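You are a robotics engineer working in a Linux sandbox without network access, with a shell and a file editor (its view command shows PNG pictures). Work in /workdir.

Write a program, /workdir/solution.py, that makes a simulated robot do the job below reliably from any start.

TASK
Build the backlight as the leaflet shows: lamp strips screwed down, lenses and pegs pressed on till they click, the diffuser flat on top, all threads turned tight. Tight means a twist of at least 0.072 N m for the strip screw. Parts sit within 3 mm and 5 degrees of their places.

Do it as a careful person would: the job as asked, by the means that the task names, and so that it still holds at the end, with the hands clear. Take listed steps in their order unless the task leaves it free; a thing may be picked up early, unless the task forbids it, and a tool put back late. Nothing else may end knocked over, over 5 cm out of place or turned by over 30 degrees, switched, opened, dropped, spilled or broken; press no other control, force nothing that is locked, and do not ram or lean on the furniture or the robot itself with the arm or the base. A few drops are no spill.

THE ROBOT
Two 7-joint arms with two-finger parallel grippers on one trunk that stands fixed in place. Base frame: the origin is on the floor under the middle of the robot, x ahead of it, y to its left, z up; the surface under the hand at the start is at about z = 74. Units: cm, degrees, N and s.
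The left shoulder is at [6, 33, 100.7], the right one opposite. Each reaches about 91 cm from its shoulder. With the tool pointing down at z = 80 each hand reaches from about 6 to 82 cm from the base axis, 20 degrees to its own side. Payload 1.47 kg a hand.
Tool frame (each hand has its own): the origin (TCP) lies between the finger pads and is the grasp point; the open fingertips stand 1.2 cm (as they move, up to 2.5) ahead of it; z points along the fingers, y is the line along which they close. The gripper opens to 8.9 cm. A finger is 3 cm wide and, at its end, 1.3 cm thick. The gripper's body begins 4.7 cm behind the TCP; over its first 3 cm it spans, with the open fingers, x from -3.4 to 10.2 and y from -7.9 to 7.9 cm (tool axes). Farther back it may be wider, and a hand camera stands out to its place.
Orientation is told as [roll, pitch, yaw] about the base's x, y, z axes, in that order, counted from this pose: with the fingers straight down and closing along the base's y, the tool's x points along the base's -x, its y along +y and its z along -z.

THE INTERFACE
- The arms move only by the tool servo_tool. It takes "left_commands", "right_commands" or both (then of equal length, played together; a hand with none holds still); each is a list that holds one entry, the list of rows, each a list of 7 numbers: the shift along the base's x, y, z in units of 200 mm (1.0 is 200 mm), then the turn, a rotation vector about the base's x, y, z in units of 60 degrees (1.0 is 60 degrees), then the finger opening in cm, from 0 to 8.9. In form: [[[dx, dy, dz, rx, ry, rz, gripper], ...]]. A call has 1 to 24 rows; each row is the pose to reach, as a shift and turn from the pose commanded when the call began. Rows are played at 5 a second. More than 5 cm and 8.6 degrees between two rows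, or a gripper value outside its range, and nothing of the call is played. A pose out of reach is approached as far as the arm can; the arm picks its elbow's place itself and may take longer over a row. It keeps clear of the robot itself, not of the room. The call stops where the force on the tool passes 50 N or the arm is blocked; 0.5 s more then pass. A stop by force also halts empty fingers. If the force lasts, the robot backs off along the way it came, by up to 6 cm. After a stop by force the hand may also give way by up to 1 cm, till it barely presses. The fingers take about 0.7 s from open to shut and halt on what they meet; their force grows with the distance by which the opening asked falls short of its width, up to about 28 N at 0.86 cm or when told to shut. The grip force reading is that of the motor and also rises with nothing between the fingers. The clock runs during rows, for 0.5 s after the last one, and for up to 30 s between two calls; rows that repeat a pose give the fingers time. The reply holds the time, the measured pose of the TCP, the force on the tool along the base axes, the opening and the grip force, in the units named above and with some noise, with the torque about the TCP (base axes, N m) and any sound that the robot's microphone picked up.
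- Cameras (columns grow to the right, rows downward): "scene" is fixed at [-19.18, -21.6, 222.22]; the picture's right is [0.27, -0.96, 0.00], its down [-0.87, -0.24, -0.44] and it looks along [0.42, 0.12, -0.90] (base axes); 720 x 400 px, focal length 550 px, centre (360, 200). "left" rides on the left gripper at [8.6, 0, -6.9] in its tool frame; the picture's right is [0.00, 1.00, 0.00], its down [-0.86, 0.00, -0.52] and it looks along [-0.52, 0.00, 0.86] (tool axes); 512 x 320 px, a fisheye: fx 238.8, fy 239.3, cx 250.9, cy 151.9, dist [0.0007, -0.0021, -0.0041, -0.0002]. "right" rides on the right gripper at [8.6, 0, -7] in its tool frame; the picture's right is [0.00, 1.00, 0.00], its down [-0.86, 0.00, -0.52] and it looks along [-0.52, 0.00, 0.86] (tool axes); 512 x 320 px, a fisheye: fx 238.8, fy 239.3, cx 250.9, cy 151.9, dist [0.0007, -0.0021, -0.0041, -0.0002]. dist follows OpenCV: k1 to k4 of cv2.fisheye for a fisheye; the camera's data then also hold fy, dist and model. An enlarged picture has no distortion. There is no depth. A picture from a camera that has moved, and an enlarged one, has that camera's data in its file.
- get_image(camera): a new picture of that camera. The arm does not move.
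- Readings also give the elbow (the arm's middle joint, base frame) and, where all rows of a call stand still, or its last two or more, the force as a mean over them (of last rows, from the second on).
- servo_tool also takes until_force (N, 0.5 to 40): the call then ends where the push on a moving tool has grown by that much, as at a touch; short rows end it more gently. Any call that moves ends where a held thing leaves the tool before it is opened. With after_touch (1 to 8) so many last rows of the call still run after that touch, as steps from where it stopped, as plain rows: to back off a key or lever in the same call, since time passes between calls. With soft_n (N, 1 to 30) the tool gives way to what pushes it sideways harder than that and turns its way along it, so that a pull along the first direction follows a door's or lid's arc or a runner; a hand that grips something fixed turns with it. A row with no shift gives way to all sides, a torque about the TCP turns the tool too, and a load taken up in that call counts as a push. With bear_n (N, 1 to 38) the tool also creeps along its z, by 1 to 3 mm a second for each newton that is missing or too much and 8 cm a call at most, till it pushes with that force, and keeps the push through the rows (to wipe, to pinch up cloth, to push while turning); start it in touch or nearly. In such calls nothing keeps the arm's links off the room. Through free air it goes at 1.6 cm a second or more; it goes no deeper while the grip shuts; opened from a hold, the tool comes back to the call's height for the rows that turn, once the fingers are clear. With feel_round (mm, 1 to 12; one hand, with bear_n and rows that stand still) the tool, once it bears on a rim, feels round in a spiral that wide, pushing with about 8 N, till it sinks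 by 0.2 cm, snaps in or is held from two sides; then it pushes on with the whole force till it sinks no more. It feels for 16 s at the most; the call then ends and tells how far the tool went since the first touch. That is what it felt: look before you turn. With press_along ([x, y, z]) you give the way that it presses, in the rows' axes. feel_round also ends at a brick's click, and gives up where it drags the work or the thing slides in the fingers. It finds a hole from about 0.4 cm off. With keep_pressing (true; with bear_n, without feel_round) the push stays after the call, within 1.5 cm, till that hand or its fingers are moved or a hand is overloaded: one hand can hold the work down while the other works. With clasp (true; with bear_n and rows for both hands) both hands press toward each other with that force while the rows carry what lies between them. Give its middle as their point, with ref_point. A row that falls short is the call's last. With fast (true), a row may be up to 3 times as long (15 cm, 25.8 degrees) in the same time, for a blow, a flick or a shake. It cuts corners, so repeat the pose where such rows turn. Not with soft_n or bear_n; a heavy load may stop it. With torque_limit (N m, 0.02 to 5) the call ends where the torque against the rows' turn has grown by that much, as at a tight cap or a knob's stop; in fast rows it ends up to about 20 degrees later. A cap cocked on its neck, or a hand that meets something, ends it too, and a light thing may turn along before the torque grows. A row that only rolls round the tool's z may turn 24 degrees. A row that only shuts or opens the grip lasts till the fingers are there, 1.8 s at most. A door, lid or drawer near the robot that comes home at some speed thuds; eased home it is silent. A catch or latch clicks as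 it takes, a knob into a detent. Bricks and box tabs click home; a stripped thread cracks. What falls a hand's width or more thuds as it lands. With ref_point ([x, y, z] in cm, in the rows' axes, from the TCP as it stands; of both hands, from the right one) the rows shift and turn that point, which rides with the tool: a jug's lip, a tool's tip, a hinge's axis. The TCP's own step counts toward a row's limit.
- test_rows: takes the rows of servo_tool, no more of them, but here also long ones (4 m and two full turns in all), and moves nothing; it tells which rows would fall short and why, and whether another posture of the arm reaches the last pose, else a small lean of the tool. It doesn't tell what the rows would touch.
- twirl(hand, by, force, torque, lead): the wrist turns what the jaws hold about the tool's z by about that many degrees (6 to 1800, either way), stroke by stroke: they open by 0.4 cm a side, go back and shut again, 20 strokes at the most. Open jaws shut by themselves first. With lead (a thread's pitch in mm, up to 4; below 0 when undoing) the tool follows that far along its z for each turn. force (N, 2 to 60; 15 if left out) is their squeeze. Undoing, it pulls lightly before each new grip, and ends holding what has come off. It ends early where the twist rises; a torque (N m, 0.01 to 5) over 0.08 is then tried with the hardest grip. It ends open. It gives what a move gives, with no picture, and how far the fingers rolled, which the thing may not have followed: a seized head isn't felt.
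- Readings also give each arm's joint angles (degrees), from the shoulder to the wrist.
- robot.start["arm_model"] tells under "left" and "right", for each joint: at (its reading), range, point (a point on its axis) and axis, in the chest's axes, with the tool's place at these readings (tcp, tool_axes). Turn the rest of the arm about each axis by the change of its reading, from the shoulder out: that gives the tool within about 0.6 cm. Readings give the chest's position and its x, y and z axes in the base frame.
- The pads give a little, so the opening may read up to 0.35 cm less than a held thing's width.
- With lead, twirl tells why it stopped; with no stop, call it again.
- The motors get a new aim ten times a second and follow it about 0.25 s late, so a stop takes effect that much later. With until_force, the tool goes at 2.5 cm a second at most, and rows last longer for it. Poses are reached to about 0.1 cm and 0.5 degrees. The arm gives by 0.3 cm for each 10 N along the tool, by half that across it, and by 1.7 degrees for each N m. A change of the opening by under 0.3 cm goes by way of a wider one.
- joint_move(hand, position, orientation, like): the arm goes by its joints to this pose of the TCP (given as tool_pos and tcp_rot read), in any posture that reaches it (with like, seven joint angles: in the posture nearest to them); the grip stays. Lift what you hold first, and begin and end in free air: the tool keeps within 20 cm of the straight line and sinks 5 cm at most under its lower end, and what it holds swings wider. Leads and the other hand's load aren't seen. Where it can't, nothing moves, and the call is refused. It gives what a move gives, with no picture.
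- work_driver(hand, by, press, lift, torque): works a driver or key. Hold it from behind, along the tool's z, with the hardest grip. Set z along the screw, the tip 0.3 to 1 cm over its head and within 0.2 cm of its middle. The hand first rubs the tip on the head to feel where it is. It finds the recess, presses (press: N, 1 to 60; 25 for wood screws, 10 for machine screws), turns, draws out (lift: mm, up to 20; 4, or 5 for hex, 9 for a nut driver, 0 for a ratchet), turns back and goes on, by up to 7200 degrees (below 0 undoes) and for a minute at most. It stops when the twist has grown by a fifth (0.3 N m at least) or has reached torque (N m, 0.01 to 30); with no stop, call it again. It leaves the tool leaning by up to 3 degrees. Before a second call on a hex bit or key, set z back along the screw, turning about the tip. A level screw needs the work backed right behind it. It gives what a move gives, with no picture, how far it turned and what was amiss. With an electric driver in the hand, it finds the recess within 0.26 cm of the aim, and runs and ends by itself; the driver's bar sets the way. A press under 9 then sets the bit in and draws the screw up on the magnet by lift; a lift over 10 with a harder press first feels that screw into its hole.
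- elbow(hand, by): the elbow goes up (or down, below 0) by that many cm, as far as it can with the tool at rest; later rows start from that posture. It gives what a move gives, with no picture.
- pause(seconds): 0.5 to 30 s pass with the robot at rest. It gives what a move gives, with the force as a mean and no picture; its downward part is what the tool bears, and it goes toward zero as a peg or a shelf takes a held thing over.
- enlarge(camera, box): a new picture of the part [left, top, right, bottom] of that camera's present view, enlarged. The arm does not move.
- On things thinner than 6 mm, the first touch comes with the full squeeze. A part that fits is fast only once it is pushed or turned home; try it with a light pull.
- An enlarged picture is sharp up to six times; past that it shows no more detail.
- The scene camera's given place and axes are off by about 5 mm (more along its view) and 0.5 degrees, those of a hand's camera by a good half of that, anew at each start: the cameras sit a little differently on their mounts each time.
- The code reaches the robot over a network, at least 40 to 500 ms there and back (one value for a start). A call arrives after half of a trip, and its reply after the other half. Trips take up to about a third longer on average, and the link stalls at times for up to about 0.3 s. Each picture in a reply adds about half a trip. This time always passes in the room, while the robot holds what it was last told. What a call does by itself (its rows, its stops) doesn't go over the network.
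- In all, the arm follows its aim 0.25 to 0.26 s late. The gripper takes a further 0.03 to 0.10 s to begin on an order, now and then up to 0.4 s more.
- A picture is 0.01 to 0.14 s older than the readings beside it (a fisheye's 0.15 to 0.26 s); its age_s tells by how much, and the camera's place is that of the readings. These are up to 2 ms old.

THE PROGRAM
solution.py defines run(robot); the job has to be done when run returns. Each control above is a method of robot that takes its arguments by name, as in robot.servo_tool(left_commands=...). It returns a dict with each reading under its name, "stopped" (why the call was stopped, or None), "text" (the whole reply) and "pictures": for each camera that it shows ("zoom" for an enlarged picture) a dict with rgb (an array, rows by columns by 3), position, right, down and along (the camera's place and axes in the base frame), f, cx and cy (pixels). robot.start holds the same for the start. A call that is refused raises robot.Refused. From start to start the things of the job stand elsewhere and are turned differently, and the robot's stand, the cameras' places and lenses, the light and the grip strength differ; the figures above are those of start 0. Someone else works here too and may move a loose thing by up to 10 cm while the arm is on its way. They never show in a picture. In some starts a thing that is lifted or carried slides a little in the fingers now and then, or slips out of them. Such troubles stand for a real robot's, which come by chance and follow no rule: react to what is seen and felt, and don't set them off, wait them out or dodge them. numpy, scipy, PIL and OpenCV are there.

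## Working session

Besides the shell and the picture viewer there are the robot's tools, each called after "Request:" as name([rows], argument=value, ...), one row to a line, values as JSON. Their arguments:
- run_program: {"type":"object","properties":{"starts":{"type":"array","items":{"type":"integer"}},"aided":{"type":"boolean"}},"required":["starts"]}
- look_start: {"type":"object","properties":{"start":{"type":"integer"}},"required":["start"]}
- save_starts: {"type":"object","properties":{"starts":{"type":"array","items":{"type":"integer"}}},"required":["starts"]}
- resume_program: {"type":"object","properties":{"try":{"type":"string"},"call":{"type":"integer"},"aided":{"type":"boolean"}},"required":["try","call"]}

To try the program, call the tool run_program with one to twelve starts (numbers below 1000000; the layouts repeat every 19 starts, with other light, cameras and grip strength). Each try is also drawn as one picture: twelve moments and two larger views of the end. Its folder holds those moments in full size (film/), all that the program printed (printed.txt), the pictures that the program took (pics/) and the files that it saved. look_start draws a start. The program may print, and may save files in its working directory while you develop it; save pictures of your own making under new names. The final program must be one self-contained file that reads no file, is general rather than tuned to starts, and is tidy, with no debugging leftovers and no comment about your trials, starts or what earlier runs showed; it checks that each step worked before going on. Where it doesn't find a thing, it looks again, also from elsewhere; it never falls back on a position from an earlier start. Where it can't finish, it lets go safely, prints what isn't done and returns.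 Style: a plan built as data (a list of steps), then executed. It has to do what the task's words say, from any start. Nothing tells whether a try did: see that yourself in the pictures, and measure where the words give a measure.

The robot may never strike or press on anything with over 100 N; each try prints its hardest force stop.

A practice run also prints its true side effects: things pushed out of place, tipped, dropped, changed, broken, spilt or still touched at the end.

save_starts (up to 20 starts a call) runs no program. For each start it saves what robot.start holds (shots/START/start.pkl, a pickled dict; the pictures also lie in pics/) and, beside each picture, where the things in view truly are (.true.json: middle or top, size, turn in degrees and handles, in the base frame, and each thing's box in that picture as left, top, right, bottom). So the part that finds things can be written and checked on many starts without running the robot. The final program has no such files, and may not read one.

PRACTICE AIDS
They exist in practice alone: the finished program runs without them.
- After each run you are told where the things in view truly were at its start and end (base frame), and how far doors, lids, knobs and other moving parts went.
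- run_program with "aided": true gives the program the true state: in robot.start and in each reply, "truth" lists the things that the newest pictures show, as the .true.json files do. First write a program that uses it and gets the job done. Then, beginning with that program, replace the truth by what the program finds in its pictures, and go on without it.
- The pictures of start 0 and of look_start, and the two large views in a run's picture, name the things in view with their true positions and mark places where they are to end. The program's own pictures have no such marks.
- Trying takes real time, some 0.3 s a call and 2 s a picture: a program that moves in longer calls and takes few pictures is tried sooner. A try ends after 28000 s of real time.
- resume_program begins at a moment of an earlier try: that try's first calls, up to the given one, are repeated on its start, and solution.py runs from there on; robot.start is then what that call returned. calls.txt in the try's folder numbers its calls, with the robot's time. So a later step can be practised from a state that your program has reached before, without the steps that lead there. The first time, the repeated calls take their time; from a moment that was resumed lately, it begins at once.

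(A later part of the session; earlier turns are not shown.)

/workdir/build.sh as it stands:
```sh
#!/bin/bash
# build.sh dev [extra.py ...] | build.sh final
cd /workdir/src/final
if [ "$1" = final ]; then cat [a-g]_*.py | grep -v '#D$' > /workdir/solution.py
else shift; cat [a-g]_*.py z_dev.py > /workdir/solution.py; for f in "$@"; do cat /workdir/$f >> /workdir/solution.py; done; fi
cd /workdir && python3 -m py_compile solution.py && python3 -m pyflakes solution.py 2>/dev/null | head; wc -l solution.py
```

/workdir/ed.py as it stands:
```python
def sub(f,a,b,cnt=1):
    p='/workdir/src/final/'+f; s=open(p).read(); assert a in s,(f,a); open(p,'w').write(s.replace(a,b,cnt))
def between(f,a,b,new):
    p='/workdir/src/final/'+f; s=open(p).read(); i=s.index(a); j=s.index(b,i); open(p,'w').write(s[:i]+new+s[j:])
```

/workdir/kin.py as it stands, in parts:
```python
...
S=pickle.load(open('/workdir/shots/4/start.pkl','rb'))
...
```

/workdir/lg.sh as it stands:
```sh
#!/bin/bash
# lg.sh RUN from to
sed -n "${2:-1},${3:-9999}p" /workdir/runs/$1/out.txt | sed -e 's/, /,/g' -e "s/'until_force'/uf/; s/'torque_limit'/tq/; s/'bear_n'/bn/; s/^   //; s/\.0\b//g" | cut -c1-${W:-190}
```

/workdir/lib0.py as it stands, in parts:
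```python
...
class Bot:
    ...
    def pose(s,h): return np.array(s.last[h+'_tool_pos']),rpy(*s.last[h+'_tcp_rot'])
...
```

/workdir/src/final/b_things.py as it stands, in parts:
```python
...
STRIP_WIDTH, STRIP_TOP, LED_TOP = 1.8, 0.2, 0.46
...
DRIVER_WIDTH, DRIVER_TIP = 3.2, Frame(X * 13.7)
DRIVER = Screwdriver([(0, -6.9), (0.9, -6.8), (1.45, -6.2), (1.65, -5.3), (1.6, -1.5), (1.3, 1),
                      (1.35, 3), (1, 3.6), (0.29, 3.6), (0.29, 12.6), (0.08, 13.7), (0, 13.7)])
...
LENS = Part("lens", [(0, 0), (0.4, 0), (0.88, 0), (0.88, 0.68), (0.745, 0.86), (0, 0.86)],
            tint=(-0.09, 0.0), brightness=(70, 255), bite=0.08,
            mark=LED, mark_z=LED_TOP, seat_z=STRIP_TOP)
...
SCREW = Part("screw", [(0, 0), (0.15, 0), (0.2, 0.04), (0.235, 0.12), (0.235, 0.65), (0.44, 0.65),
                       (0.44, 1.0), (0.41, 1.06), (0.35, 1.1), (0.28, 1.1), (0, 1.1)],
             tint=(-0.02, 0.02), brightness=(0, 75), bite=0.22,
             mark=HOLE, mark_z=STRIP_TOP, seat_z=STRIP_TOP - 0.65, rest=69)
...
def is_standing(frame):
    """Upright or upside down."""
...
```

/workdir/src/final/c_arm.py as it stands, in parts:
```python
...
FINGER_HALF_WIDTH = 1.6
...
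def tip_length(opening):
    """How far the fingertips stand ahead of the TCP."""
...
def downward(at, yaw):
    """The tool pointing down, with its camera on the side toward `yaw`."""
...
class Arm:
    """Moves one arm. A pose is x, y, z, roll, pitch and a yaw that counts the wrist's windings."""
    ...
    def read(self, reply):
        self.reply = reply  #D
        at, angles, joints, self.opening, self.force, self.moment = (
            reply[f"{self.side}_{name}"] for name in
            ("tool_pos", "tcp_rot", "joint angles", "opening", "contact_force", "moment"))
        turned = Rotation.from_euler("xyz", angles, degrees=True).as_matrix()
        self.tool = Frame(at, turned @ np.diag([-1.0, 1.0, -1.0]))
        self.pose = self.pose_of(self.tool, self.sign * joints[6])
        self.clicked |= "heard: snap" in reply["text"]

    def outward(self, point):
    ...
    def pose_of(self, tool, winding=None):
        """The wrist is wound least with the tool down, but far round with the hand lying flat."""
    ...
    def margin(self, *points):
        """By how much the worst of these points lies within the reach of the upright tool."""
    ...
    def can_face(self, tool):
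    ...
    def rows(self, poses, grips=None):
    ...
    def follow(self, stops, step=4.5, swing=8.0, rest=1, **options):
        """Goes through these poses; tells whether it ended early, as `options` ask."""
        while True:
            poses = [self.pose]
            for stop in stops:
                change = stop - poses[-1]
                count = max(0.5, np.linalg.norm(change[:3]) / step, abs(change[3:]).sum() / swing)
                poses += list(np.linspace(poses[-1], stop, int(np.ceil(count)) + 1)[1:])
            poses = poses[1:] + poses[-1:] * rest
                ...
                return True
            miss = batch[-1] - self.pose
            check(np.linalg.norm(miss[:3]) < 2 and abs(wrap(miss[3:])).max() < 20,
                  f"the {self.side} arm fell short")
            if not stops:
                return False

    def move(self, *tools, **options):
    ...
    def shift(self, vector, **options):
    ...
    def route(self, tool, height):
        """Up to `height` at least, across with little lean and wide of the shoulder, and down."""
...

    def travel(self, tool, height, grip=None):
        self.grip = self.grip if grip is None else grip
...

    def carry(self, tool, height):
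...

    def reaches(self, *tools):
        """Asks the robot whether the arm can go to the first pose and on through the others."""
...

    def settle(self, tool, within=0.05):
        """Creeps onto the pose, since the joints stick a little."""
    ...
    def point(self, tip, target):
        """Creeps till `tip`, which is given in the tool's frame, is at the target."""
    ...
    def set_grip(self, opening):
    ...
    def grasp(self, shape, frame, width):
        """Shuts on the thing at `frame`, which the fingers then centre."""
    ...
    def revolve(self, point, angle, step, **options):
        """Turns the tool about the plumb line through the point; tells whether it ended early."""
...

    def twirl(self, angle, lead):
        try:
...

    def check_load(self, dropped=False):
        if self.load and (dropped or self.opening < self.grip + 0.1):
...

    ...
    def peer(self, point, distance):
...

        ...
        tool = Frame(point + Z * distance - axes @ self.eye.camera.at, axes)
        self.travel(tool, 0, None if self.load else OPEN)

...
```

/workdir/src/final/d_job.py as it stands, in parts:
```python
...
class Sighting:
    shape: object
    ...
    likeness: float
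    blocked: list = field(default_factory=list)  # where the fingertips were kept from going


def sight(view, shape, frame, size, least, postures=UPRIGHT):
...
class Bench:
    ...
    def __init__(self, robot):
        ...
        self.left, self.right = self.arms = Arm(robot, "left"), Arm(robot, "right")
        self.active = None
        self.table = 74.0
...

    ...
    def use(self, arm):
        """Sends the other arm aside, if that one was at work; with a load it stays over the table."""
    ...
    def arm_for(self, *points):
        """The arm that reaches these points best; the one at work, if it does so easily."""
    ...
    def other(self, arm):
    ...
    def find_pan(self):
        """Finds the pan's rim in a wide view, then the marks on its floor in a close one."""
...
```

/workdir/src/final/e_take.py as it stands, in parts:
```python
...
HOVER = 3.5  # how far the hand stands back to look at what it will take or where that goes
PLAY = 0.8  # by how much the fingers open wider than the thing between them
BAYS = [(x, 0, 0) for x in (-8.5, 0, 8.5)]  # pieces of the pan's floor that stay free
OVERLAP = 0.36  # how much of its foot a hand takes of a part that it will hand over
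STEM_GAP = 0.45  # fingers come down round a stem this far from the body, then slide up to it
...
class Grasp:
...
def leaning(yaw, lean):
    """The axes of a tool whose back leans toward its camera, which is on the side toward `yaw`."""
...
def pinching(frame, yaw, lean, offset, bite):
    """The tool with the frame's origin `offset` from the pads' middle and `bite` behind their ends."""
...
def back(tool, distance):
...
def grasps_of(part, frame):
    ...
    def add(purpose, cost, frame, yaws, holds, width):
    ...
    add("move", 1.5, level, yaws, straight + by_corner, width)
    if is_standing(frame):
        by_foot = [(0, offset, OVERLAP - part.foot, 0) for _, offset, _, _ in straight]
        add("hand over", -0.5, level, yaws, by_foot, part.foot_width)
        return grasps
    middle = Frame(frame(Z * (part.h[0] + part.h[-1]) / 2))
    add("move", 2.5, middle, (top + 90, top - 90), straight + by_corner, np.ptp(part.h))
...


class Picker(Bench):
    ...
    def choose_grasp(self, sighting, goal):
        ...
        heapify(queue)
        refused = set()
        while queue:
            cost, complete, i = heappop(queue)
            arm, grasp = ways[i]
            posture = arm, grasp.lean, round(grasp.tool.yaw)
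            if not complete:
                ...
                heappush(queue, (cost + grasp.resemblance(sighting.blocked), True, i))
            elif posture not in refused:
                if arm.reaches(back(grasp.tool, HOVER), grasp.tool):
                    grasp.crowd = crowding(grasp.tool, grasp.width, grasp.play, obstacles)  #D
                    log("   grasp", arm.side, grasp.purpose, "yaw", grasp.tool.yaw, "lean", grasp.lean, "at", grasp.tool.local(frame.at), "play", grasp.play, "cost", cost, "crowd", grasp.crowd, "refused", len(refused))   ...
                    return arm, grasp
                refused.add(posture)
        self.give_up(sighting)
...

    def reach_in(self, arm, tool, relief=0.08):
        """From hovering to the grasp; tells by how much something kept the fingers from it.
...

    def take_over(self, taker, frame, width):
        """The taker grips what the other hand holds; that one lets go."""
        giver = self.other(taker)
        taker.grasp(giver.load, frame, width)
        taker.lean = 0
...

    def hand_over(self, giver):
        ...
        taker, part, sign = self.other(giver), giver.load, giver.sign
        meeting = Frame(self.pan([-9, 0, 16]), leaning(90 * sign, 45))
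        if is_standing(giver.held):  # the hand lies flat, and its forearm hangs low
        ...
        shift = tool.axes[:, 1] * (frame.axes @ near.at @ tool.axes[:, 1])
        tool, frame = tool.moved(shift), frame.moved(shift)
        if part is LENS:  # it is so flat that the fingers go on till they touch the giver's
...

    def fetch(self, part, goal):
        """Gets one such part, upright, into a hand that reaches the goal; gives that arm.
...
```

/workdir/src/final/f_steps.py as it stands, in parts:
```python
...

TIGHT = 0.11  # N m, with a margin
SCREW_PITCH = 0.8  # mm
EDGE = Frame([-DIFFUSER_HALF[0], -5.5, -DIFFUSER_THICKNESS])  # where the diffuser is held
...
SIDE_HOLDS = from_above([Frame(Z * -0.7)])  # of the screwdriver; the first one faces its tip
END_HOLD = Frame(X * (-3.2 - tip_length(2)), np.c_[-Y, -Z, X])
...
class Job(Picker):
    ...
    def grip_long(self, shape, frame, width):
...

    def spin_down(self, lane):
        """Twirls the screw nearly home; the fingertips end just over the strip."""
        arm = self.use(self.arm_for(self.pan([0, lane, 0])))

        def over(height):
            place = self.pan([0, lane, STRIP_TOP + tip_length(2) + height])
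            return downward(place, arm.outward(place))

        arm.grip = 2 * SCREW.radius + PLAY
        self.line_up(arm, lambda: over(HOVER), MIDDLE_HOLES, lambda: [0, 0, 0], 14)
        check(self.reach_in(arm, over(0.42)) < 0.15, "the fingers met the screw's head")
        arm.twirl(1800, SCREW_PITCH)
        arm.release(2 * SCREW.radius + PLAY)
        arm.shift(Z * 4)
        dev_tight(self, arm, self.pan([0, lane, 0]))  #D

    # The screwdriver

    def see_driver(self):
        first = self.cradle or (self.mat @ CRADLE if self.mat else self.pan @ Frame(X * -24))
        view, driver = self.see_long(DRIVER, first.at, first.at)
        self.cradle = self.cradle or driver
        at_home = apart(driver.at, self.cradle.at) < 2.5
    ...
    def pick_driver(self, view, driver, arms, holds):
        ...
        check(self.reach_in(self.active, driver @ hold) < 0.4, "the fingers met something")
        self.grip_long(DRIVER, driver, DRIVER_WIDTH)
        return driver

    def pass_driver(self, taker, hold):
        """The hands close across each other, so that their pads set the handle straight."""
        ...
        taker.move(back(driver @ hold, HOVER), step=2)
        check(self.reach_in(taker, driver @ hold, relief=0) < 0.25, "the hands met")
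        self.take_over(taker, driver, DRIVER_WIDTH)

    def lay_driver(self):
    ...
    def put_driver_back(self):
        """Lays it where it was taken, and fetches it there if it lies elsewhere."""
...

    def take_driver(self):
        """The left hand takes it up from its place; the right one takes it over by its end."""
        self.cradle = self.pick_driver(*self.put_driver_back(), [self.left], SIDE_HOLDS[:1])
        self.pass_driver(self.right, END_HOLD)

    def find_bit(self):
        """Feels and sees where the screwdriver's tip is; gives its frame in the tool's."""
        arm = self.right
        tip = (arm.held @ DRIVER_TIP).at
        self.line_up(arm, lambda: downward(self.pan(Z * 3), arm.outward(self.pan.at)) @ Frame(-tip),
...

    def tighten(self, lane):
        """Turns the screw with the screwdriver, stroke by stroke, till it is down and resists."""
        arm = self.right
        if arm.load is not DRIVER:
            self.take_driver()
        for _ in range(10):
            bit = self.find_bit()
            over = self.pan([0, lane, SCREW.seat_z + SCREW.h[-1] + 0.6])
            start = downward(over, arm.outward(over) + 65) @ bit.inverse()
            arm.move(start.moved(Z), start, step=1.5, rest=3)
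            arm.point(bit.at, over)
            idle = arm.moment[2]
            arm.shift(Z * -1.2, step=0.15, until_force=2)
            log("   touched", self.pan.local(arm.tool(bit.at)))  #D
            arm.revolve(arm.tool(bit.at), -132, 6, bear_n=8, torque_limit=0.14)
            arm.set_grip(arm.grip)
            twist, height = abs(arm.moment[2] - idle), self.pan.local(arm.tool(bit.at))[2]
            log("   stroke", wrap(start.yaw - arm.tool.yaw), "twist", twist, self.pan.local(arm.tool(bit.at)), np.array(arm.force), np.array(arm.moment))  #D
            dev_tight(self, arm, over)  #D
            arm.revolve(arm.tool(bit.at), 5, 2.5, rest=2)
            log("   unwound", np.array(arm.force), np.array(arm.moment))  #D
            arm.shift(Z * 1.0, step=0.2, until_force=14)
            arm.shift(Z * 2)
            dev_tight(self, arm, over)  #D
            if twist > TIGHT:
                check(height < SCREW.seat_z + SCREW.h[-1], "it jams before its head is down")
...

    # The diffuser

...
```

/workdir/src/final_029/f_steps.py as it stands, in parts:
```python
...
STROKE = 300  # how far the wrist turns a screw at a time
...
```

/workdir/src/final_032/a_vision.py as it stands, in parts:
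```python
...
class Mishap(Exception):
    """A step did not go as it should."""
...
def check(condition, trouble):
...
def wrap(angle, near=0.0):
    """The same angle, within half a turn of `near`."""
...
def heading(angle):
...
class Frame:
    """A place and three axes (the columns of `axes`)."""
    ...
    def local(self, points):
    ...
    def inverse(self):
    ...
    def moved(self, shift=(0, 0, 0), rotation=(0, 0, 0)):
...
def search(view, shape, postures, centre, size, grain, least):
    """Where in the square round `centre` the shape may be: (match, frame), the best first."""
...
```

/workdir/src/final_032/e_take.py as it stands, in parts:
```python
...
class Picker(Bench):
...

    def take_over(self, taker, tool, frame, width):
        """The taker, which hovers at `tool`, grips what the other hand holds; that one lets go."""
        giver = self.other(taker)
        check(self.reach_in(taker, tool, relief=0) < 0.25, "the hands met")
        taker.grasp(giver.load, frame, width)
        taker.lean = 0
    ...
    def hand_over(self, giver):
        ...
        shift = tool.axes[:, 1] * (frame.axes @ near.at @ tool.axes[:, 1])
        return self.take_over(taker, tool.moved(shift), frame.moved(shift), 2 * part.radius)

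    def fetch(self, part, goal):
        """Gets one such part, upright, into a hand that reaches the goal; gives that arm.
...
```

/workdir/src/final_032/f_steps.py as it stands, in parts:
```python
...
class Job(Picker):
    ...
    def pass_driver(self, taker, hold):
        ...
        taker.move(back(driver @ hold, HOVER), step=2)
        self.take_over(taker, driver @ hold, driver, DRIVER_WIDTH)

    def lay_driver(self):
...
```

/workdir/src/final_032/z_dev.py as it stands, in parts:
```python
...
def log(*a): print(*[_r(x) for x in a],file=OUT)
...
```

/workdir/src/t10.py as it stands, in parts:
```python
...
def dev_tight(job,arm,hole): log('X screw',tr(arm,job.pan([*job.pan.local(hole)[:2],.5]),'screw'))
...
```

```bash
cd /workdir && grep -c "crack" runs/033_*/out.txt; for s in 10 9 4 16; do echo == $s; python3 - <<E
import re
L=open('runs/033_start$s/out.txt').read().split('\n')
o=[]
for i,l in enumerate(L):
    if l.startswith('   touched'): t=eval(l.split('touched')[1])
    if l.startswith('   stroke'):
        a=float(l.split()[1]); p=eval(re.search(r'\[.*?\]',l)[0]); m=re.search(r'\], (-?[\d.]+), \d',L[i+1])
        o.append('%s%.0f t(%.2f,%.2f,%.2f)>%.2f y%s'%('STOP' if 'STOP' in L[i-1] else '',a,t[0],t[1]-4.5,t[2],p[2],m and m[1]))
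print(' | '.join(o))
E
done; grep -h "crack" runs/033_*/out.txt | head -3 | cut -c1-250
```

```text
runs/033_start1/out.txt:0
runs/033_start10/out.txt:0
runs/033_start16/out.txt:0
runs/033_start18/out.txt:0
runs/033_start4/out.txt:0
runs/033_start6/out.txt:0
runs/033_start9/out.txt:0
== 10
132 t(-0.01,0.01,0.66)>0.65 y-112.0 | 131 t(-0.02,0.00,0.66)>0.62 y123.0 | 132 t(-0.04,-0.01,0.64)>0.60 y-3.0 | 132 t(0.11,-0.12,0.43)>0.29 y-130.0 | 132 t(0.14,0.04,0.58)>0.59 y-141.0 | STOP60 t(0.04,0.00,0.53)>0.28 y-151.0 | STOP67 t(0.03,0.09,0.55)>0.29 y-158.0 | 132 t(-0.05,-0.11,0.58)>0.37 y-158.0 | STOP73 t(0.11,-0.01,0.54)>0.27 y-165.0 | 132 t(-0.01,0.09,0.62)>0.55 y-165.0 | 132 t(-0.01,-0.08,0.58)>0.38 y-165.0 | STOP80 t(0.17,0.00,0.50)>0.31 y-170.0 | 132 t(-0.04,0.01,0.60)>0.61 y-170.0 | STOP85 t(0.08,-0.01,0.57)>0.30 y-174.0 | STOP89 t(0.05,-0.08,0.44)>0.28 y-178.0 | STOP3 t(0.08,-0.12,0.29)>0.29 y178.0 | STOP7 t(0.08,-0.05,0.26)>0.26 y173.0 | 132 t(0.05,0.05,0.61)>0.39 y173.0 | STOP12 t(0.09,-0.11,0.35)>0.24 y169.0 | STOP15 t(0.14,-0.12,0.41)>0.27 y164.0 | 132 t(-0.07,0.04,0.61)>0.60 y164.0 | 132 t(0.01,-0.01,0.62)>0.60 y164.0 | 132 t(-0.02,-0.02,0.59)>0.61 y164.0 | STOP18 t(-0.06,-0.05,0.53)>0.27 y161.0 | 132 t(-0.04,0.01,0.57)>0.58 y161.0 | STOP23 t(0.08,0.05,0.54)>0.30 y158.0 | STOP27 t(0.06,-0.01,0.48)>0.28 y154.0 | 132 t(-0.05,0.07,0.59)>0.59 y154.0 | STOP31 t(0.01,-0.04,0.49)>0.33 y149.0 | STOP36 t(0.04,-0.05,0.46)>0.26 y144.0
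== 9
132 t(-0.02,-0.04,0.61)>0.42 y-130.0 | 132 t(-0.01,-0.11,0.59)>0.47 y141.0 | 132 t(0.03,-0.07,0.58)>0.44 y51.0 | 132 t(0.04,-0.11,0.52)>0.37 y-39.0 | 132 t(-0.03,-0.13,0.49)>0.36 y-130.0 | 132 t(0.08,-0.03,0.54)>0.35 y141.0 | 132 t(-0.01,-0.10,0.48)>0.31 y50.0 | 132 t(-0.03,0.09,0.61)>0.55 y-74.0 | 132 t(-0.04,-0.07,0.42)>0.27 y-129.0 | STOP81 t(-0.02,-0.10,0.43)>0.26 y-161.0 | STOP86 t(-0.01,-0.07,0.46)>0.32 y-169.0 | STOP8 t(0.09,-0.09,0.36)>0.32 y-178.0 | STOP11 t(0.04,-0.12,0.29)>0.28 y176.0 | STOP17 t(0.04,-0.03,0.52)>0.27 y169.0 | STOP24 t(0.02,0.07,0.54)>0.31 y163.0 | STOP30 t(0.02,-0.09,0.39)>0.29 y159.0 | STOP34 t(-0.05,-0.05,0.42)>0.29 y155.0 | STOP39 t(-0.09,-0.02,0.41)>0.28 y152.0 | STOP42 t(0.10,-0.04,0.75)>0.49 y147.0 | STOP47 t(-0.01,0.01,0.60)>0.27 y142.0 | STOP51 t(-0.01,-0.09,0.39)>0.27 y140.0 | STOP54 t(0.01,-0.10,0.37)>0.26 y135.0 | STOP60 t(-0.02,-0.01,0.44)>0.25 y131.0 | STOP64 t(0.02,-0.05,0.43)>0.29 y126.0 | STOP68 t(0.05,0.08,0.55)>0.26 y123.0 | STOP72 t(-0.02,-0.04,0.41)>0.29 y119.0 | STOP76 t(-0.01,-0.06,0.40)>0.26 y115.0 | STOP78 t(0.02,-0.13,0.40)>0.28 y114.0 | STOP81 t(-0.17,-0.05,0.41)>0.28 y112.0 | STOP83 t(-0.01,-0.04,0.60)>0.28 y109.0
== 4
132 t(-0.15,0.01,0.50)>0.37 y-28.0 | 132 t(-0.03,0.06,0.49)>0.36 y-121.0 | 132 t(-0.06,0.06,0.47)>0.33 y149.0 | 132 t(0.06,0.03,0.45)>0.31 y60.0 | 132 t(-0.02,0.10,0.43)>0.29 y-28.0 | 132 t(-0.07,-0.04,0.62)>0.58 y-153.0 | 132 t(-0.00,-0.06,0.08)>-0.12 y-148.0 | 132 t(0.01,0.02,0.55)>0.13 y-165.0 | 132 t(-0.04,-0.11,0.57)>0.53 y-165.0 | STOP60 t(-0.09,0.06,0.36)>0.28 y-178.0 | STOP67 t(-0.05,0.07,0.37)>0.27 y176.0 | STOP73 t(-0.12,0.08,0.38)>0.28 y169.0 | STOP80 t(-0.12,0.07,0.37)>0.30 y163.0 | STOP86 t(-0.01,-0.09,0.59)>0.30 y157.0 | STOP2 t(-0.09,0.05,0.28)>0.26 y151.0
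== 16
132 t(-0.06,-0.15,0.69)>0.66 y-74.0 | 132 t(0.03,0.08,0.63)>0.36 y-135.0 | 132 t(-0.06,-0.08,0.64)>0.63 y99.0 | 132 t(-0.03,-0.07,0.65)>0.59 y-26.0 | 132 t(-0.06,0.08,0.58)>0.35 y-59.0 | 132 t(-0.01,-0.04,0.59)>0.61 y-66.0 | STOP79 t(0.10,-0.01,0.39)>0.29 y-76.0 | STOP85 t(0.05,-0.01,0.51)>0.29 y-82.0 | 132 t(-0.02,0.03,0.61)>0.38 y-83.0 | STOP91 t(-0.01,-0.08,0.59)>0.32 y-90.0 | STOP8 t(0.08,0.05,0.52)>0.30 y-95.0 | STOP103 t(-0.09,-0.06,0.55)>0.28 y-101.0 | STOP19 t(0.12,0.01,0.40)>0.27 y-105.0 | STOP23 t(0.05,-0.07,0.48)>0.32 y-111.0 | 132 t(0.03,0.10,0.56)>0.59 y-111.0 | STOP29 t(0.02,-0.01,0.47)>0.27 y-117.0 | STOP35 t(0.16,0.01,0.36)>0.26 y-123.0 | STOP41 t(0.16,-0.01,0.35)>0.26 y-128.0 | STOP46 t(-0.05,-0.01,0.39)>0.27 y-133.0 | STOP51 t(-0.08,0.02,0.41)>0.28 y-137.0 | STOP47 t(0.01,0.02,0.45)>0.28 y-137.0 | 132 t(-0.15,0.03,0.60)>0.57 y-136.0 | STOP53 t(0.02,0.04,0.52)>0.30 y-139.0 | STOP57 t(0.13,-0.04,0.38)>0.31 y-143.0 | STOP61 t(0.11,-0.04,0.37)>0.28 y-146.0 | STOP65 t(-0.04,0.01,0.56)>0.27 y-149.0 | 132 t(-0.04,0.10,0.59)>0.58 y-149.0 | 132 t(-0.03,0.12,0.61)>0.55 y-149.0 | STOP68 t(0.09,0.08,0.49)>0.28 y-152.0
```

View /workdir/runs/033_start18/film.png

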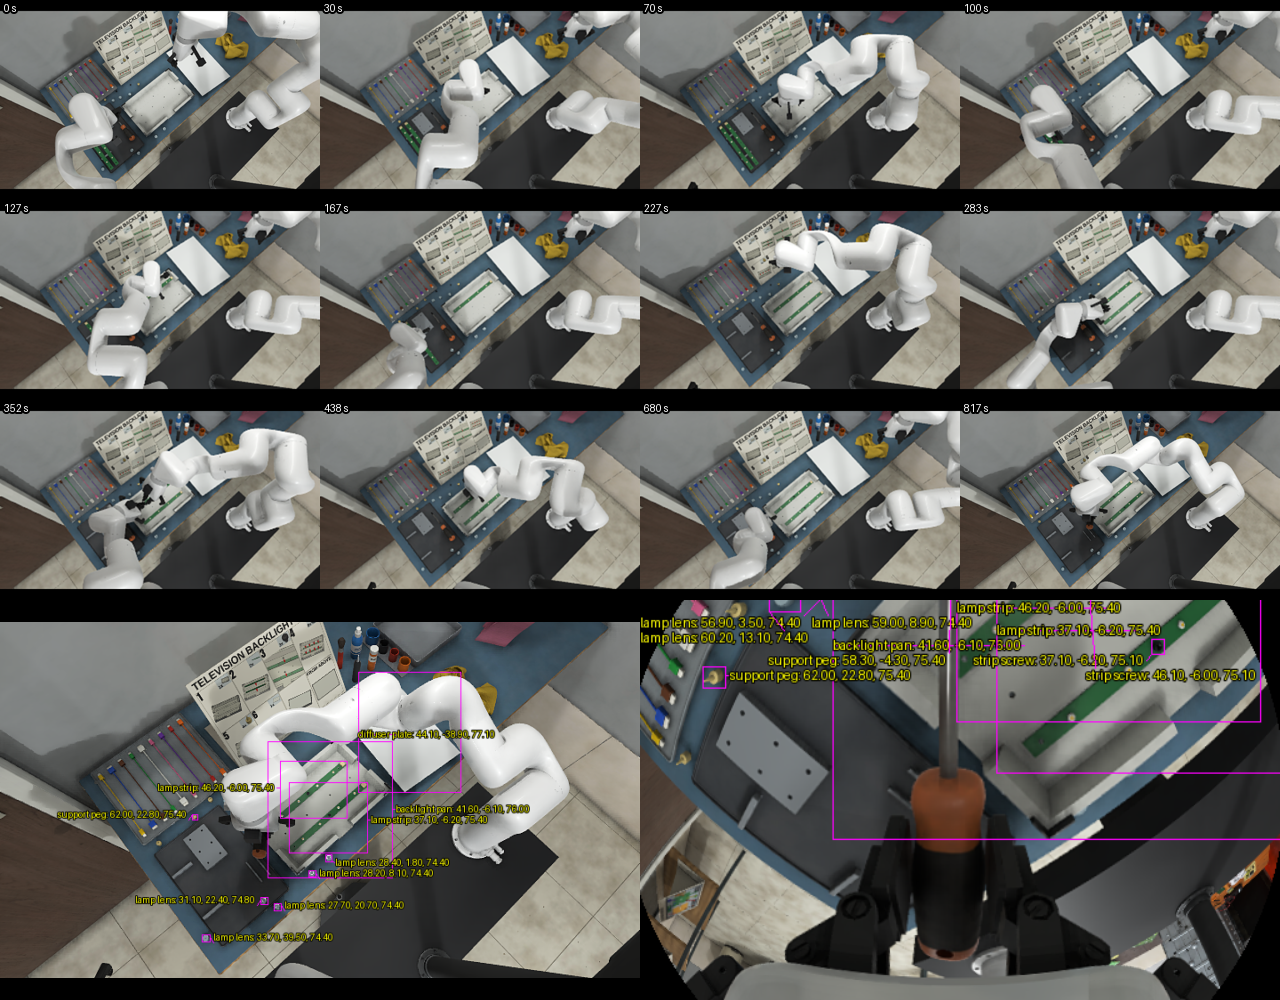

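```bash
cd /workdir && grep -h "REFUSED" runs/033_*/out.txt | sed -e 's/, /,/g' | cut -c1-520 | awk 'NR<=4 || NR%10==0' | head -12; grep -c REFUSED runs/033_*/out.txt; python3 - <<'E'
from kin import *
for s in 'left','right': print(s,S['arm_model'][s]['range'],S['arm_model'][s]['at'])
E
n=$(grep -n "start a screw" runs/033_start18/out.txt | head -1 | cut -d: -f1); W=170 ./lg.sh 033_start18 $n 400 | grep -v "settled\|pointed\|scan \|seen\| true \|fits\|uf: [34]" | head -50
```

```text
   REFUSED right [30.0,-55.05,100.72,-0.1,-0.2,-42.8] [30.4,-57.1,-50.1,134.7,-40.4,89.9,40.1] [62.25,8.31,76.68,0.0,0.0,178.61] right hand would fall short: row 8,9,10,11,12,13,14,15 (row 8: the arm would meet the other arm; short by 7.8 cm and 197.0 degrees; no clear posture reaches the last pose from here)
runs/033_start1/out.txt:0
runs/033_start10/out.txt:0
runs/033_start16/out.txt:0
runs/033_start18/out.txt:1
runs/033_start4/out.txt:0
runs/033_start6/out.txt:0
runs/033_start9/out.txt:0
left [[-175.0, 175.0], [-116.0, 118.0], [-175.0, 175.0], [-3.0, 181.0], [-175.0, 175.0], [-95.0, 178.0], [-175.0, 175.0]] [-57.15, -23.35, 47.12, 116.53, 17.14, 80.29, 164.57]
right [[-175.0, 175.0], [-116.0, 118.0], [-175.0, 175.0], [-3.0, 181.0], [-175.0, 175.0], [-95.0, 178.0], [-175.0, 175.0]] [26.78, -0.61, 5.69, 114.61, 0.06, 66.0, -147.58]
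== start a screw by hand (4.5,)
identify screw [62] [0.81] [63.45,8.28,74.5] y178.6 t69 TRUE [63.7,8.3] [73.6,75.1] 142 69
REFUSED right [30,-55.05,100.72,-0.1,-0.2,-42.8] [30.4,-57.1,-50.1,134.7,-40.4,89.9,40.1] [62.25,8.31,76.68,0,0,178.61] right hand would fall short: row 8,9,10,11,12,13,1
grasp left move yaw -1.39 lean -46 at [-1.25,0,2.25] play 0.8 cost 3.52 crowd 0.28 refused 1
sight screw [63] [0.71] [63.46,8.25,74.5] y178.6 t69 d [0.01,-0.04,0] TRUE [63.7,8.3] [73.6,75.1] 142 69
hover screw [62,63] [0.81,0.71] [63.45,8.26,74.5] y179 t69 d [0,-0.02,0] TRUE [63.7,8.3] [73.6,75.1] 142 69
grasp 0.88 0.88 [-1.25,0,2.24]
> l {uf: 2} [42.53,3.17,77.85,0.3,-46.1,-109.9] F [-0.6,0.3,1.1] w 0.88 STOP
identify screw [64] [0.86] [42.27,2.42,75.38] y71.1 t69 TRUE [42.2,2.2] [74.5,76] 34 69
grasp left hand over yaw -108.9 lean 0 at [-2.34,-0,2.08] play 0.8 cost -0.09 crowd 0 refused 0
sight screw [65] [0.59] [42.24,2.39,75.38] y71.1 t69 d [-0.04,-0.03,0] TRUE [42.2,2.2] [74.5,76] 34 69
hover screw [64,65] [0.82,0.61] [42.26,2.4,75.38] y70.6 t73 d [-0.02,-0.02,-0] TRUE [42.2,2.2] [74.5,76] 34 69
grasp 0.4 0.47 [-1.87,-0,2.06]
sight screw [66] [0.7] [0.04,-0.01,0] y0 t0 d [0.04,-0.01,0]
meeting [0.04,0.01,0]
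grasp 0.87 0.88 [-1.09,-0,2.3]
sight HOLE [67] [0.91] [46.78,-6.08,75.11] y-89.9 t0 d [-0.02,-0.07,0]
sight screw [68] [0.84] [46.78,-6.21,79.12] y168.3 t0 d [0.03,-0.1,0] TRUE [46.7,-6.1] [78.3,79.5] 147 4
held screw [68] [0.84] [46.78,-6.21,79.12] y168.3 t0 d [0.03,-0.1,0] TRUE [46.7,-6.1] [78.3,79.5] 147 4
touch [0.02,0.04,0.58]
> r {bn: 4} [47.72,-5.36,77.88,-0.1,0.1,35.1] F [-3,-0.8,4.8] w 0.87 
> r {bn: 4} [46.51,-7.02,77.85,0.2,-0.1,-111.2] F [-0.7,2.2,3.2] w 0.87 
pull -0.3 [46.43,-7.16,77.87]
pull -0.4 [46.4,-7.15,78.21]
pull -0.2 [46.4,-7.14,78.49]
> r {} [46.52,-6.9,82.42,0.1,-0.2,-95.4] F [0.4,-0.5,-0.4] w 0 STOP stopped in row 6 (right hand): the held thing left the tool; the commanded pose is now the measured on
!! MISHAP start a screw by hand the right hand lost what it held
> r {uf: 5} [46.54,-6.89,85.22,0.1,-0.2,-95.3] F [-0.5,0.4,0.2] w 0 
locate PAN [69] [0.86] [42.13,-5.95,74.91] y-89.1 t0 TRUE [42.1,-5.8] [74,78] -89 0
sight PAN_MARKS [70] [0.78] [42.11,-5.93,74.91] y-89.1 t0 d [-0.02,0.02,0] TRUE [42.1,-5.8] [74,78] -89 0
== start a screw by hand (4.5,)
identify screw [75] [0.94] [46.62,-5.8,75.74] y0 t0 TRUE [46.6,-5.7] [74.8,75.9] -135 0
grasp right fit yaw -90 lean 0 at [0,0,2.28] play 0.8 cost 0.17 crowd 0.17 refused 0
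sight screw [76] [0.78] [46.58,-5.92,75.74] y0 t0 d [-0.04,-0.12,0] TRUE [46.6,-5.7] [74.8,75.9] -135 0
hover screw [75,76] [0.67,0.75] [46.61,-5.93,75.74] y0 t0 d [-0.01,-0.13,0] TRUE [46.6,-5.7] [74.8,75.9] -135 0
grasp 0.9 0.88 [-0.01,-0,2.28]
-- done; call 227 t 441.8 rt 474
== start a screw by hand (-4.5,)
identify screw [77] [0.74] [61.15,-0.49,74.86] y0 t0 TRUE [61.2,-0.5] [74,75.1] -42 0
grasp right fit yaw 160 lean 0 at [0,0,2.28] play 0.8 cost 0.18 crowd 0 refused 0
sight screw [78] [0.81] [61.14,-0.57,74.86] y0 t0 d [-0.01,-0.08,0] TRUE [61.2,-0.5] [74,75.1] -42 0
hover screw [77,78] [0.88,0.81] [61.14,-0.57,74.86] y0 t0 d [-0.01,-0.08,0] TRUE [61.2,-0.5] [74,75.1] -42 0
grasp 0.87 0.88 [-0.02,-0,2.26]
sight HOLE [79] [0.91] [37.49,-5.94,75.11] y-89.1 t0 d [-0.11,0.06,0]
sight screw [80] [0.84] [37.62,-6.1,79.08] y15.4 t1 d [-0.05,-0.07,0] TRUE [37.7,-6] [78.2,79.3] -26 1
held screw [80] [0.84] [37.62,-6.1,79.08] y15.4 t1 d [-0.05,-0.07,0] TRUE [37.7,-6] [78.2,79.3] -26 1
touch [-0.04,0.01,0.43]
> r {bn: 4} [37.52,-5.87,77.95,0.1,-0.1,42.3] F [-1.8,1.8,4] w 0.87 
> r {bn: 4} [37.51,-5.96,77.92,0.3,0.2,-104.4] F [0.2,-0.7,4.5] w 0.87 
pull -4.7 [37.39,-6.02,77.93]
```

```bash
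cd /workdir && tail -22 runs/033_start18/calls.txt; cut -c1-60 runs/033_start18/states.txt | tail -3; grep -n "def " ed.py
```

```text
317 778.3 s servo_tool
318 778.6 s enlarge
319 785.1 s servo_tool
320 787.9 s servo_tool
321 788.2 s enlarge
322 791.3 s servo_tool
323 793.6 s servo_tool
324 794.7 s servo_tool
325 795.8 s servo_tool
326 796.9 s servo_tool
327 798.0 s servo_tool
328 799.0 s servo_tool
329 800.1 s servo_tool
330 802.0 s servo_tool
331 804.3 s servo_tool
332 806.6 s servo_tool
333 808.9 s servo_tool
334 810.2 s servo_tool
335 812.5 s servo_tool
336 813.8 s servo_tool
337 815.7 s servo_tool
338 816.8 s servo_tool
(252, {'left': 5, 'table': 74.03085642112866, 'pan': ([41.99
(260, {'left': 4, 'table': 74.03085642112866, 'pan': ([41.85
(270, {'left': 3, 'table': 74.03085642112866, 'pan': ([41.86
1:def sub(f,a,b,cnt=1):
3:def between(f,a,b,new):
```

```bash
cd /workdir && cat > src/t11.py <<'E'
def run(robot):
    J=lambda r:[r['right_joint angles'],r['right_elbow'],r['right_tool_pos'],r['right_tcp_rot'],r['left_tool_pos'],r['left_joint angles']]
    print(J(robot.start)); a=Arm(robot,'right'); a.grip=2.0
    T=downward(np.array([41.1,18.3,80]),0)
    def go():
        try: a.carry(T,82)
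        except Mishap as m: print(m)
        print(J(a.reply)); print([l for l in a.reply['text'].split('\n') if not l.startswith(('left','right_','chest','time'))])
    print(robot.test_rows(**a.rows(list(np.linspace(a.pose,a.pose_of(T.moved(Z*3)),8)[1:])))['text'])
    go()
    r=robot.elbow(hand='right',by=25); a.read(r); print(J(r),r['text'][-200:]); go()
    r=robot.elbow(hand='right',by=-10); a.read(r); print(J(r),r['text'][-200:]); go()
E
./build.sh dev src/t11.py
```

```text
1949 solution.py
```

Request:
resume_program(try="033_start18", call=331, aided=true)

```text
start 18: the program ran to its end; ended at 676 s after 7 calls; force stops 0; side effects: none; picture: runs/034_start18/film.png
truly, at the start (base frame, cm): backlight pan middle [42.3, -6.0, 76.0], turned -90.0 degrees; diffuser plate middle [44.1, -38.9, 77.1], turned 174.0 degrees; lamp strip middle [44.8, 35.7, 76.1], turned 0.0 degrees; lamp strip middle [44.8, 32.3, 76.1], turned 0.0 degrees; lamp lens middle [59.0, 8.9, 74.4], turned -143.0 degrees; lamp lens middle [27.7, 20.7, 74.4], turned 173.0 degrees; lamp lens middle [56.9, 3.5, 74.4], turned -151.0 degrees; lamp lens middle [31.1, 22.4, 74.8], turned -89.0 degrees; lamp lens middle [28.2, 8.1, 74.4], turned -73.0 degrees; lamp lens middle [33.7, 39.5, 74.4], turned 142.0 degrees; lamp lens middle [60.2, 13.1, 74.4], turned -8.0 degrees; lamp lens middle [28.4, 1.8, 74.4], turned -84.0 degrees; support peg middle [62.0, 22.8, 75.4], turned -149.0 degrees; support peg middle [58.3, -4.3, 75.4], turned 9.0 degrees; support peg middle [63.2, 16.4, 75.4], turned 96.0 degrees; support peg middle [62.3, 34.6, 75.4], turned -171.0 degrees
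truly, at the end (base frame, cm): backlight pan middle [42.3, -6.0, 76.0], turned -90.0 degrees; diffuser plate middle [44.1, -38.9, 77.1], turned 174.0 degrees; lamp strip middle [46.8, -6.0, 75.4], turned -90.0 degrees; lamp strip middle [44.8, 32.2, 76.1], turned 0.0 degrees; strip screw middle [42.3, 2.2, 75.3], turned 26.0 degrees; lamp lens middle [59.0, 8.9, 74.4], turned -143.0 degrees; lamp lens middle [27.7, 20.7, 74.4], turned 173.0 degrees; lamp lens middle [56.9, 3.5, 74.4], turned -151.0 degrees; lamp lens middle [31.1, 22.3, 74.8], turned -88.0 degrees; lamp lens middle [28.2, 8.1, 74.4], turned -73.0 degrees; lamp lens middle [33.7, 39.5, 74.4], turned 142.0 degrees; lamp lens middle [60.2, 13.1, 74.4], turned -8.0 degrees; lamp lens middle [28.4, 1.8, 74.4], turned -84.0 degrees; support peg middle [62.0, 22.8, 75.4], turned -149.0 degrees; support peg middle [58.3, -4.3, 75.4], turned 9.0 degrees; lamp parts tray middle [44.8, 26.4, 74.8], turned -90.0 degrees
[[-17.3, 73.8, 118.4, 110.8, -71.3, 115.6, -0.4], [33.59, -36.92, 111.11], [36.21, 0.52, 100.61], [7.5, -6.3, -80.9], [30.06, 54.84, 100.61], [-37.1, -29.9, -4.2, 138.1, -2.4, 71.9, 2.9]]
every row is in reach
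[[8.1, 81.9, 87.2, 82.9, -81.7, 88.2, 90.9], [33.86, -23.54, 104.97], [41.19, 18.3, 79.99], [-0.1, 0.0, 179.8], [30.06, 54.84, 100.61], [-37.0, -29.8, -4.2, 138.1, -2.4, 71.9, 2.9]]
["right joints allow a turn about the tool's z of: [80.0, -260.0]"]
[[40.0, 41.9, 19.9, 87.7, -16.4, 53.2, 65.3], [22.48, -16.5, 119.16], [41.26, 18.28, 80.01], [-0.1, 0.0, 179.8], [30.06, 54.85, 100.61], [-37.1, -29.8, -4.2, 138.1, -2.4, 71.9, 2.9]] 
right_elbow: [22.48, -16.5, 119.16]
right hand out of reach, approached as far as the arm can: row 1
chest position: [0.0, -0.0, 100.7]
chest axes: [[1.0, 0.0, 0.0], [0.0, 1.0, 0.0], [0.0, 0.0, 1.0]]
[[40.2, 41.7, 19.9, 88.2, -16.4, 52.9, 65.6], [22.55, -16.45, 119.37], [40.96, 18.32, 79.97], [-0.1, 0.0, 179.8], [30.06, 54.84, 100.61], [-37.0, -29.9, -4.2, 138.1, -2.4, 71.9, 2.9]]
["right joints allow a turn about the tool's z of: [140.0, -260.0]"]
[[10.4, 69.6, 73.4, 83.5, -67.2, 77.0, 88.4], [32.43, -23.01, 109.39], [41.01, 18.39, 79.99], [0.0, -0.1, 179.8], [30.07, 54.84, 100.61], [-37.0, -29.8, -4.2, 138.1, -2.4, 71.9, 2.9]] 
right_joint angles: [10.4, 69.6, 73.4, 83.5, -67.2, 77.0, 88.4]
right_elbow: [32.43, -23.01, 109.39]
chest position: [0.0, -0.0, 100.7]
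chest axes: [[1.0, 0.0, 0.0], [0.0, 1.0, 0.0], [0.0, 0.0, 1.0]]
[[10.1, 69.8, 73.7, 83.8, -67.6, 77.1, 88.4], [32.49, -23.25, 109.55], [41.08, 18.22, 79.96], [0.1, 0.0, 179.9], [30.06, 54.84, 100.61], [-37.0, -29.9, -4.2, 138.1, -2.4, 71.9, 2.9]]
["right joints allow a turn about the tool's z of: [90.0, -260.0]"]
```

```bash
cd /workdir && python3 - <<'E'
exec(open('ed.py').read())
between('c_arm.py','    def twirl(','    def check_load','')
sub('c_arm.py','''        at, angles, joints, self.opening, self.force, self.moment = (
            reply[f"{self.side}_{name}"] for name in
            ("tool_pos", "tcp_rot", "joint angles", "opening", "contact_force", "moment"))
''','''        at, angles, self.joints, self.opening, self.force = (
            reply[f"{self.side}_{name}"]
            for name in ("tool_pos", "tcp_rot", "joint angles", "opening", "contact_force"))
''')
sub('c_arm.py','self.sign * joints[6])','self.sign * self.joints[6])')
between('c_arm.py','    def travel(','    def reaches(','''    def raise_elbow(self):
        """The elbow drifts down as the hand goes to and fro, and the wrist loses range by that."""
        if abs(self.joints[4]) > 35 and self.tool.tilt > 155:
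            was = self.joints  #D
            with suppress(self.robot.Refused):
                self.read(self.robot.elbow(hand=self.side, by=30))
            log("   elbow", self.side, np.array(was), np.array(self.joints))  #D

    def travel(self, tool, height, grip=None):
        self.grip = self.grip if grip is None else grip
        self.raise_elbow()
        self.follow(self.route(tool, height), step=3 if self.load else 4.5, rest=2)
        self.raise_elbow()

''')
sub('c_arm.py','''            miss = batch[-1] - self.pose
''','''            miss = batch[-1] - self.pose
            log("   SHORT", self.pose, batch[-1], np.array(self.joints), [l for l in self.reply["text"].split("\\n") if "hand" in l]) if np.linalg.norm(miss[:3]) > 2 or abs(wrap(miss[3:])).max() > 20 else None  #D
''')
import re
for f in 'd_job.py','e_take.py','f_steps.py':
    s=open('src/final/'+f).read(); open('src/final/'+f,'w').write(s.replace('.carry(','.travel('))
# grasps
sub('e_take.py','OVERLAP = 0.36  # how much of its foot a hand takes of a part that it will hand over','OVERLAP = 0.27  # how much a hand takes of a lens on its rim, to leave the rest for the other hand')
between('e_take.py','''    if is_standing(frame):
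        by_foot''','    middle = Frame(frame(Z','''    if is_standing(frame):  # the pads' corners hold it, and leave room for the other hand's pads
        inset = 0.27 if part is LENS else -0.18
        by_foot = [(-45, inset - FINGER_HALF_WIDTH, inset, 0)]
        add("hand over", -1.0, level, yaws, by_foot, part.foot_width)
        return grasps
''')
between('e_take.py','        meeting = Frame(self.pan([-9, 0, 16])','        self.active = None','''        inverted = giver.held.tilt < 70
        meeting = Frame(self.pan([-9, 0, 17]), leaning(90 * sign, 62 if inverted else 45))
        giver.travel(meeting @ Frame(-giver.held.at), self.clear_height)
        frame = giver.tool @ giver.held
        offset = -1.15 if part is SCREW else 0  # a screw lies askew; the hands would meet
        tool = pinching(frame, 0 if inverted else -90 * sign, 0, offset * (not inverted), part.bite)
''')
between('e_take.py','        tool, frame = tool.moved(shift), frame.moved(shift)','    def fetch(','''        self.take_over(taker, tool.moved(shift), frame.moved(shift), 2 * part.radius)

''')
sub('e_take.py','''    def take_over(self, taker, frame, width):
        """The taker grips what the other hand holds; that one lets go."""
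        giver = self.other(taker)
''','''    def take_over(self, taker, tool, frame, width):
        """The taker, which hovers at `tool`, grips what the other hand holds; that one lets go."""
        giver = self.other(taker)
        check(self.reach_in(taker, tool, relief=0) < 0.25, "the hands met")
''')
sub('f_steps.py','''        check(self.reach_in(taker, driver @ hold, relief=0) < 0.25, "the hands met")
        self.take_over(taker, driver, DRIVER_WIDTH)
''','''        self.take_over(taker, driver @ hold, driver, DRIVER_WIDTH)
''')
sub('e_take.py','''        refused = set()
''','')
sub('e_take.py','''            elif posture not in refused:
                if arm.reaches(back(grasp.tool, HOVER), grasp.tool):''','''            elif posture not in sighting.refused:
                if arm is not self.active or arm.reaches(back(grasp.tool, HOVER), grasp.tool):''')
sub('e_take.py','len(refused)','len(sighting.refused)')
sub('e_take.py','''                refused.add(posture)''','''                sighting.refused.add(posture)''')
sub('e_take.py','posture = arm, grasp.lean, round(grasp.tool.yaw)','posture = arm, grasp.lean, round(grasp.tool.yaw / 10)')
sub('d_job.py','''    blocked: list = field(default_factory=list)  # where the fingertips were kept from going
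''','''    blocked: list = field(default_factory=list)  # where the fingertips were kept from going
    refused: set = field(default_factory=set)  # the postures in which an arm does not reach it
''')
between('f_steps.py','    def spin_down(','    # The screwdriver','''    def spin_down(self, lane):
        """Turns the screw down by its head, stroke by stroke, with the fingertips on the strip."""
        self.find_pan()
        hole, opening = self.pan([0, lane, STRIP_TOP]), 2 * SCREW.radius + PLAY
        arm = self.use(self.arm_for(hole))
        start = downward(hole + Z * (tip_length(2) + 0.25), arm.outward(hole) + STROKE / 2)
        arm.travel(back(start, HOVER), 0, opening)
        check(self.reach_in(arm, start) < 0.15, "the fingers met the screw's head")
        for _ in range(7):
            arm.move(start, swing=20)
            arm.settle(start)
            arm.shift(Z * -0.5, step=0.1, until_force=1.5)
            arm.set_grip(0)
            log("   spin", arm.tool.at - hole, "w", arm.opening, np.array(arm.force))  #D
            if abs(arm.opening - 2 * SCREW.radius) < 0.15:
                arm.follow([arm.pose - np.r_[0, 0, 0, 0, 0, STROKE]], swing=20, rest=0, bear_n=2)
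            arm.set_grip(opening)
            arm.shift(Z * 0.25)
        arm.shift(Z * 4)
        dev_tight(self, arm, hole)  #D

''')
sub('f_steps.py','np.r_[0, 0, 0, 0, 0, STROKE]], swing','np.r_[0, 0, 0, 0, 0, STROKE]], swing')
sub('f_steps.py','arm.follow([arm.pose - np.r_[0, 0, 0, 0, 0, STROKE]], swing=20, rest=0, bear_n=2)','''end = np.r_[hole[:2], arm.pose[2:5], arm.pose[5] - STROKE]
                arm.follow([end], swing=20, rest=0, bear_n=2)''')
sub('f_steps.py','''            arm.move(start, swing=20)
''','''            arm.follow([np.r_[arm.pose[:5], arm.pose_of(start)[5]]], swing=20)
''')
sub('f_steps.py','TIGHT = 0.11  # N m, with a margin\nSCREW_PITCH = 0.8  # mm','TIGHT = 0.14  # N m, with a wide margin\nSTROKE = 290  # of the wrist as the fingers turn a screw')
between('f_steps.py','    def tighten(','    # The diffuser','''    def tighten(self, lane):
        """Turns the screwdriver on the screw till the bit sits in the recess and the twist is up."""
        arm, head = self.right, SCREW.seat_z + SCREW.h[-1]
        if arm.load is not DRIVER:
            self.take_driver()
        for aside in 0 * X, *0.08 * heading(np.arange(9) * 137):
            bit = self.find_bit()
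            over = self.pan([0, lane, head + 0.6]) + aside
            start = downward(over, arm.outward(over) + 65) @ bit.inverse()
            arm.move(start.moved(Z), start, step=1.5, rest=3)
            arm.point(bit.at, over)
            arm.shift(Z * -1.2, step=0.15, until_force=2)
            log("   touched", self.pan.local(arm.tool(bit.at)))  #D
            resists = arm.revolve(arm.tool(bit.at), -132, 6, bear_n=8, torque_limit=TIGHT)
            depth = head - self.pan.local(arm.tool(bit.at))[2]
            log("   stroke", wrap(start.yaw - arm.tool.yaw), resists, "depth", depth, self.pan.local(arm.tool(bit.at)), np.array(arm.force))  #D
            arm.revolve(arm.tool(bit.at), 3, 3)
            arm.shift(Z, step=0.25)
            arm.shift(Z * 2)
            dev_tight(self, arm, over)  #D
            if resists and 0.22 < depth < 0.55:
                return
        raise Mishap("it does not get tight")

''')
between('f_steps.py','    def take_driver(','    def find_bit(','''    def take_driver(self):
        """The left hand takes it up; the right one takes it over by its end."""
        view, driver, _ = self.see_driver()
        if self.left.margin(driver.at) < 0 or not self.left.can_face(driver @ SIDE_HOLDS[0]):
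            view, driver = self.put_driver_back()
        self.pick_driver(view, driver, [self.left], SIDE_HOLDS[:1])
        self.pass_driver(self.right, END_HOLD)

''')
sub('f_steps.py','''        self.grip_long(DRIVER, driver, DRIVER_WIDTH)
        return driver
''','''        self.grip_long(DRIVER, driver, DRIVER_WIDTH)
''')
E
grep -n "carry" src/final/*.py src/t10.py; grep -n "def put_driver_back" -B12 -A12 src/final/f_steps.py
```

```text
src/final/g_run.py:22:def carry_out(job, task, step, arguments):
src/final/g_run.py:43:    while plan and carry_out(job, *plan[0]):
282-        taker.move(back(driver @ hold, HOVER), step=2)
283-        self.take_over(taker, driver @ hold, driver, DRIVER_WIDTH)
284-
285-    def lay_driver(self):
286-        if self.right.load is DRIVER and self.right.held.axes[2, 0] > 0.7:
287-            self.pass_driver(self.left, SIDE_HOLDS[0])
288-        arm = self.use(self.left if self.left.load is DRIVER else self.right)
289-        arm.travel(self.cradle.moved(Z * 2.5) @ arm.held.inverse(), self.clear_height)
290-        arm.shift(Z * -3, step=0.25, until_force=2.5)
291-        arm.release(DRIVER_WIDTH + 1.0)
292-        arm.shift(Z * 5)
293-
294:    def put_driver_back(self):
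295-        """Lays it where it was taken, and fetches it there if it lies elsewhere."""
296-        for _ in range(3):
297-            if DRIVER in (self.left.load, self.right.load):
298-                self.lay_driver()
299-            view, driver, at_home = self.see_driver()
300-            if at_home:
301-                return view, driver
302-            self.pick_driver(view, driver, self.arms, SIDE_HOLDS)
303-        raise Mishap("it does not stay in its place")
304-
305-    def take_driver(self):
306-        """The left hand takes it up; the right one takes it over by its end."""
```

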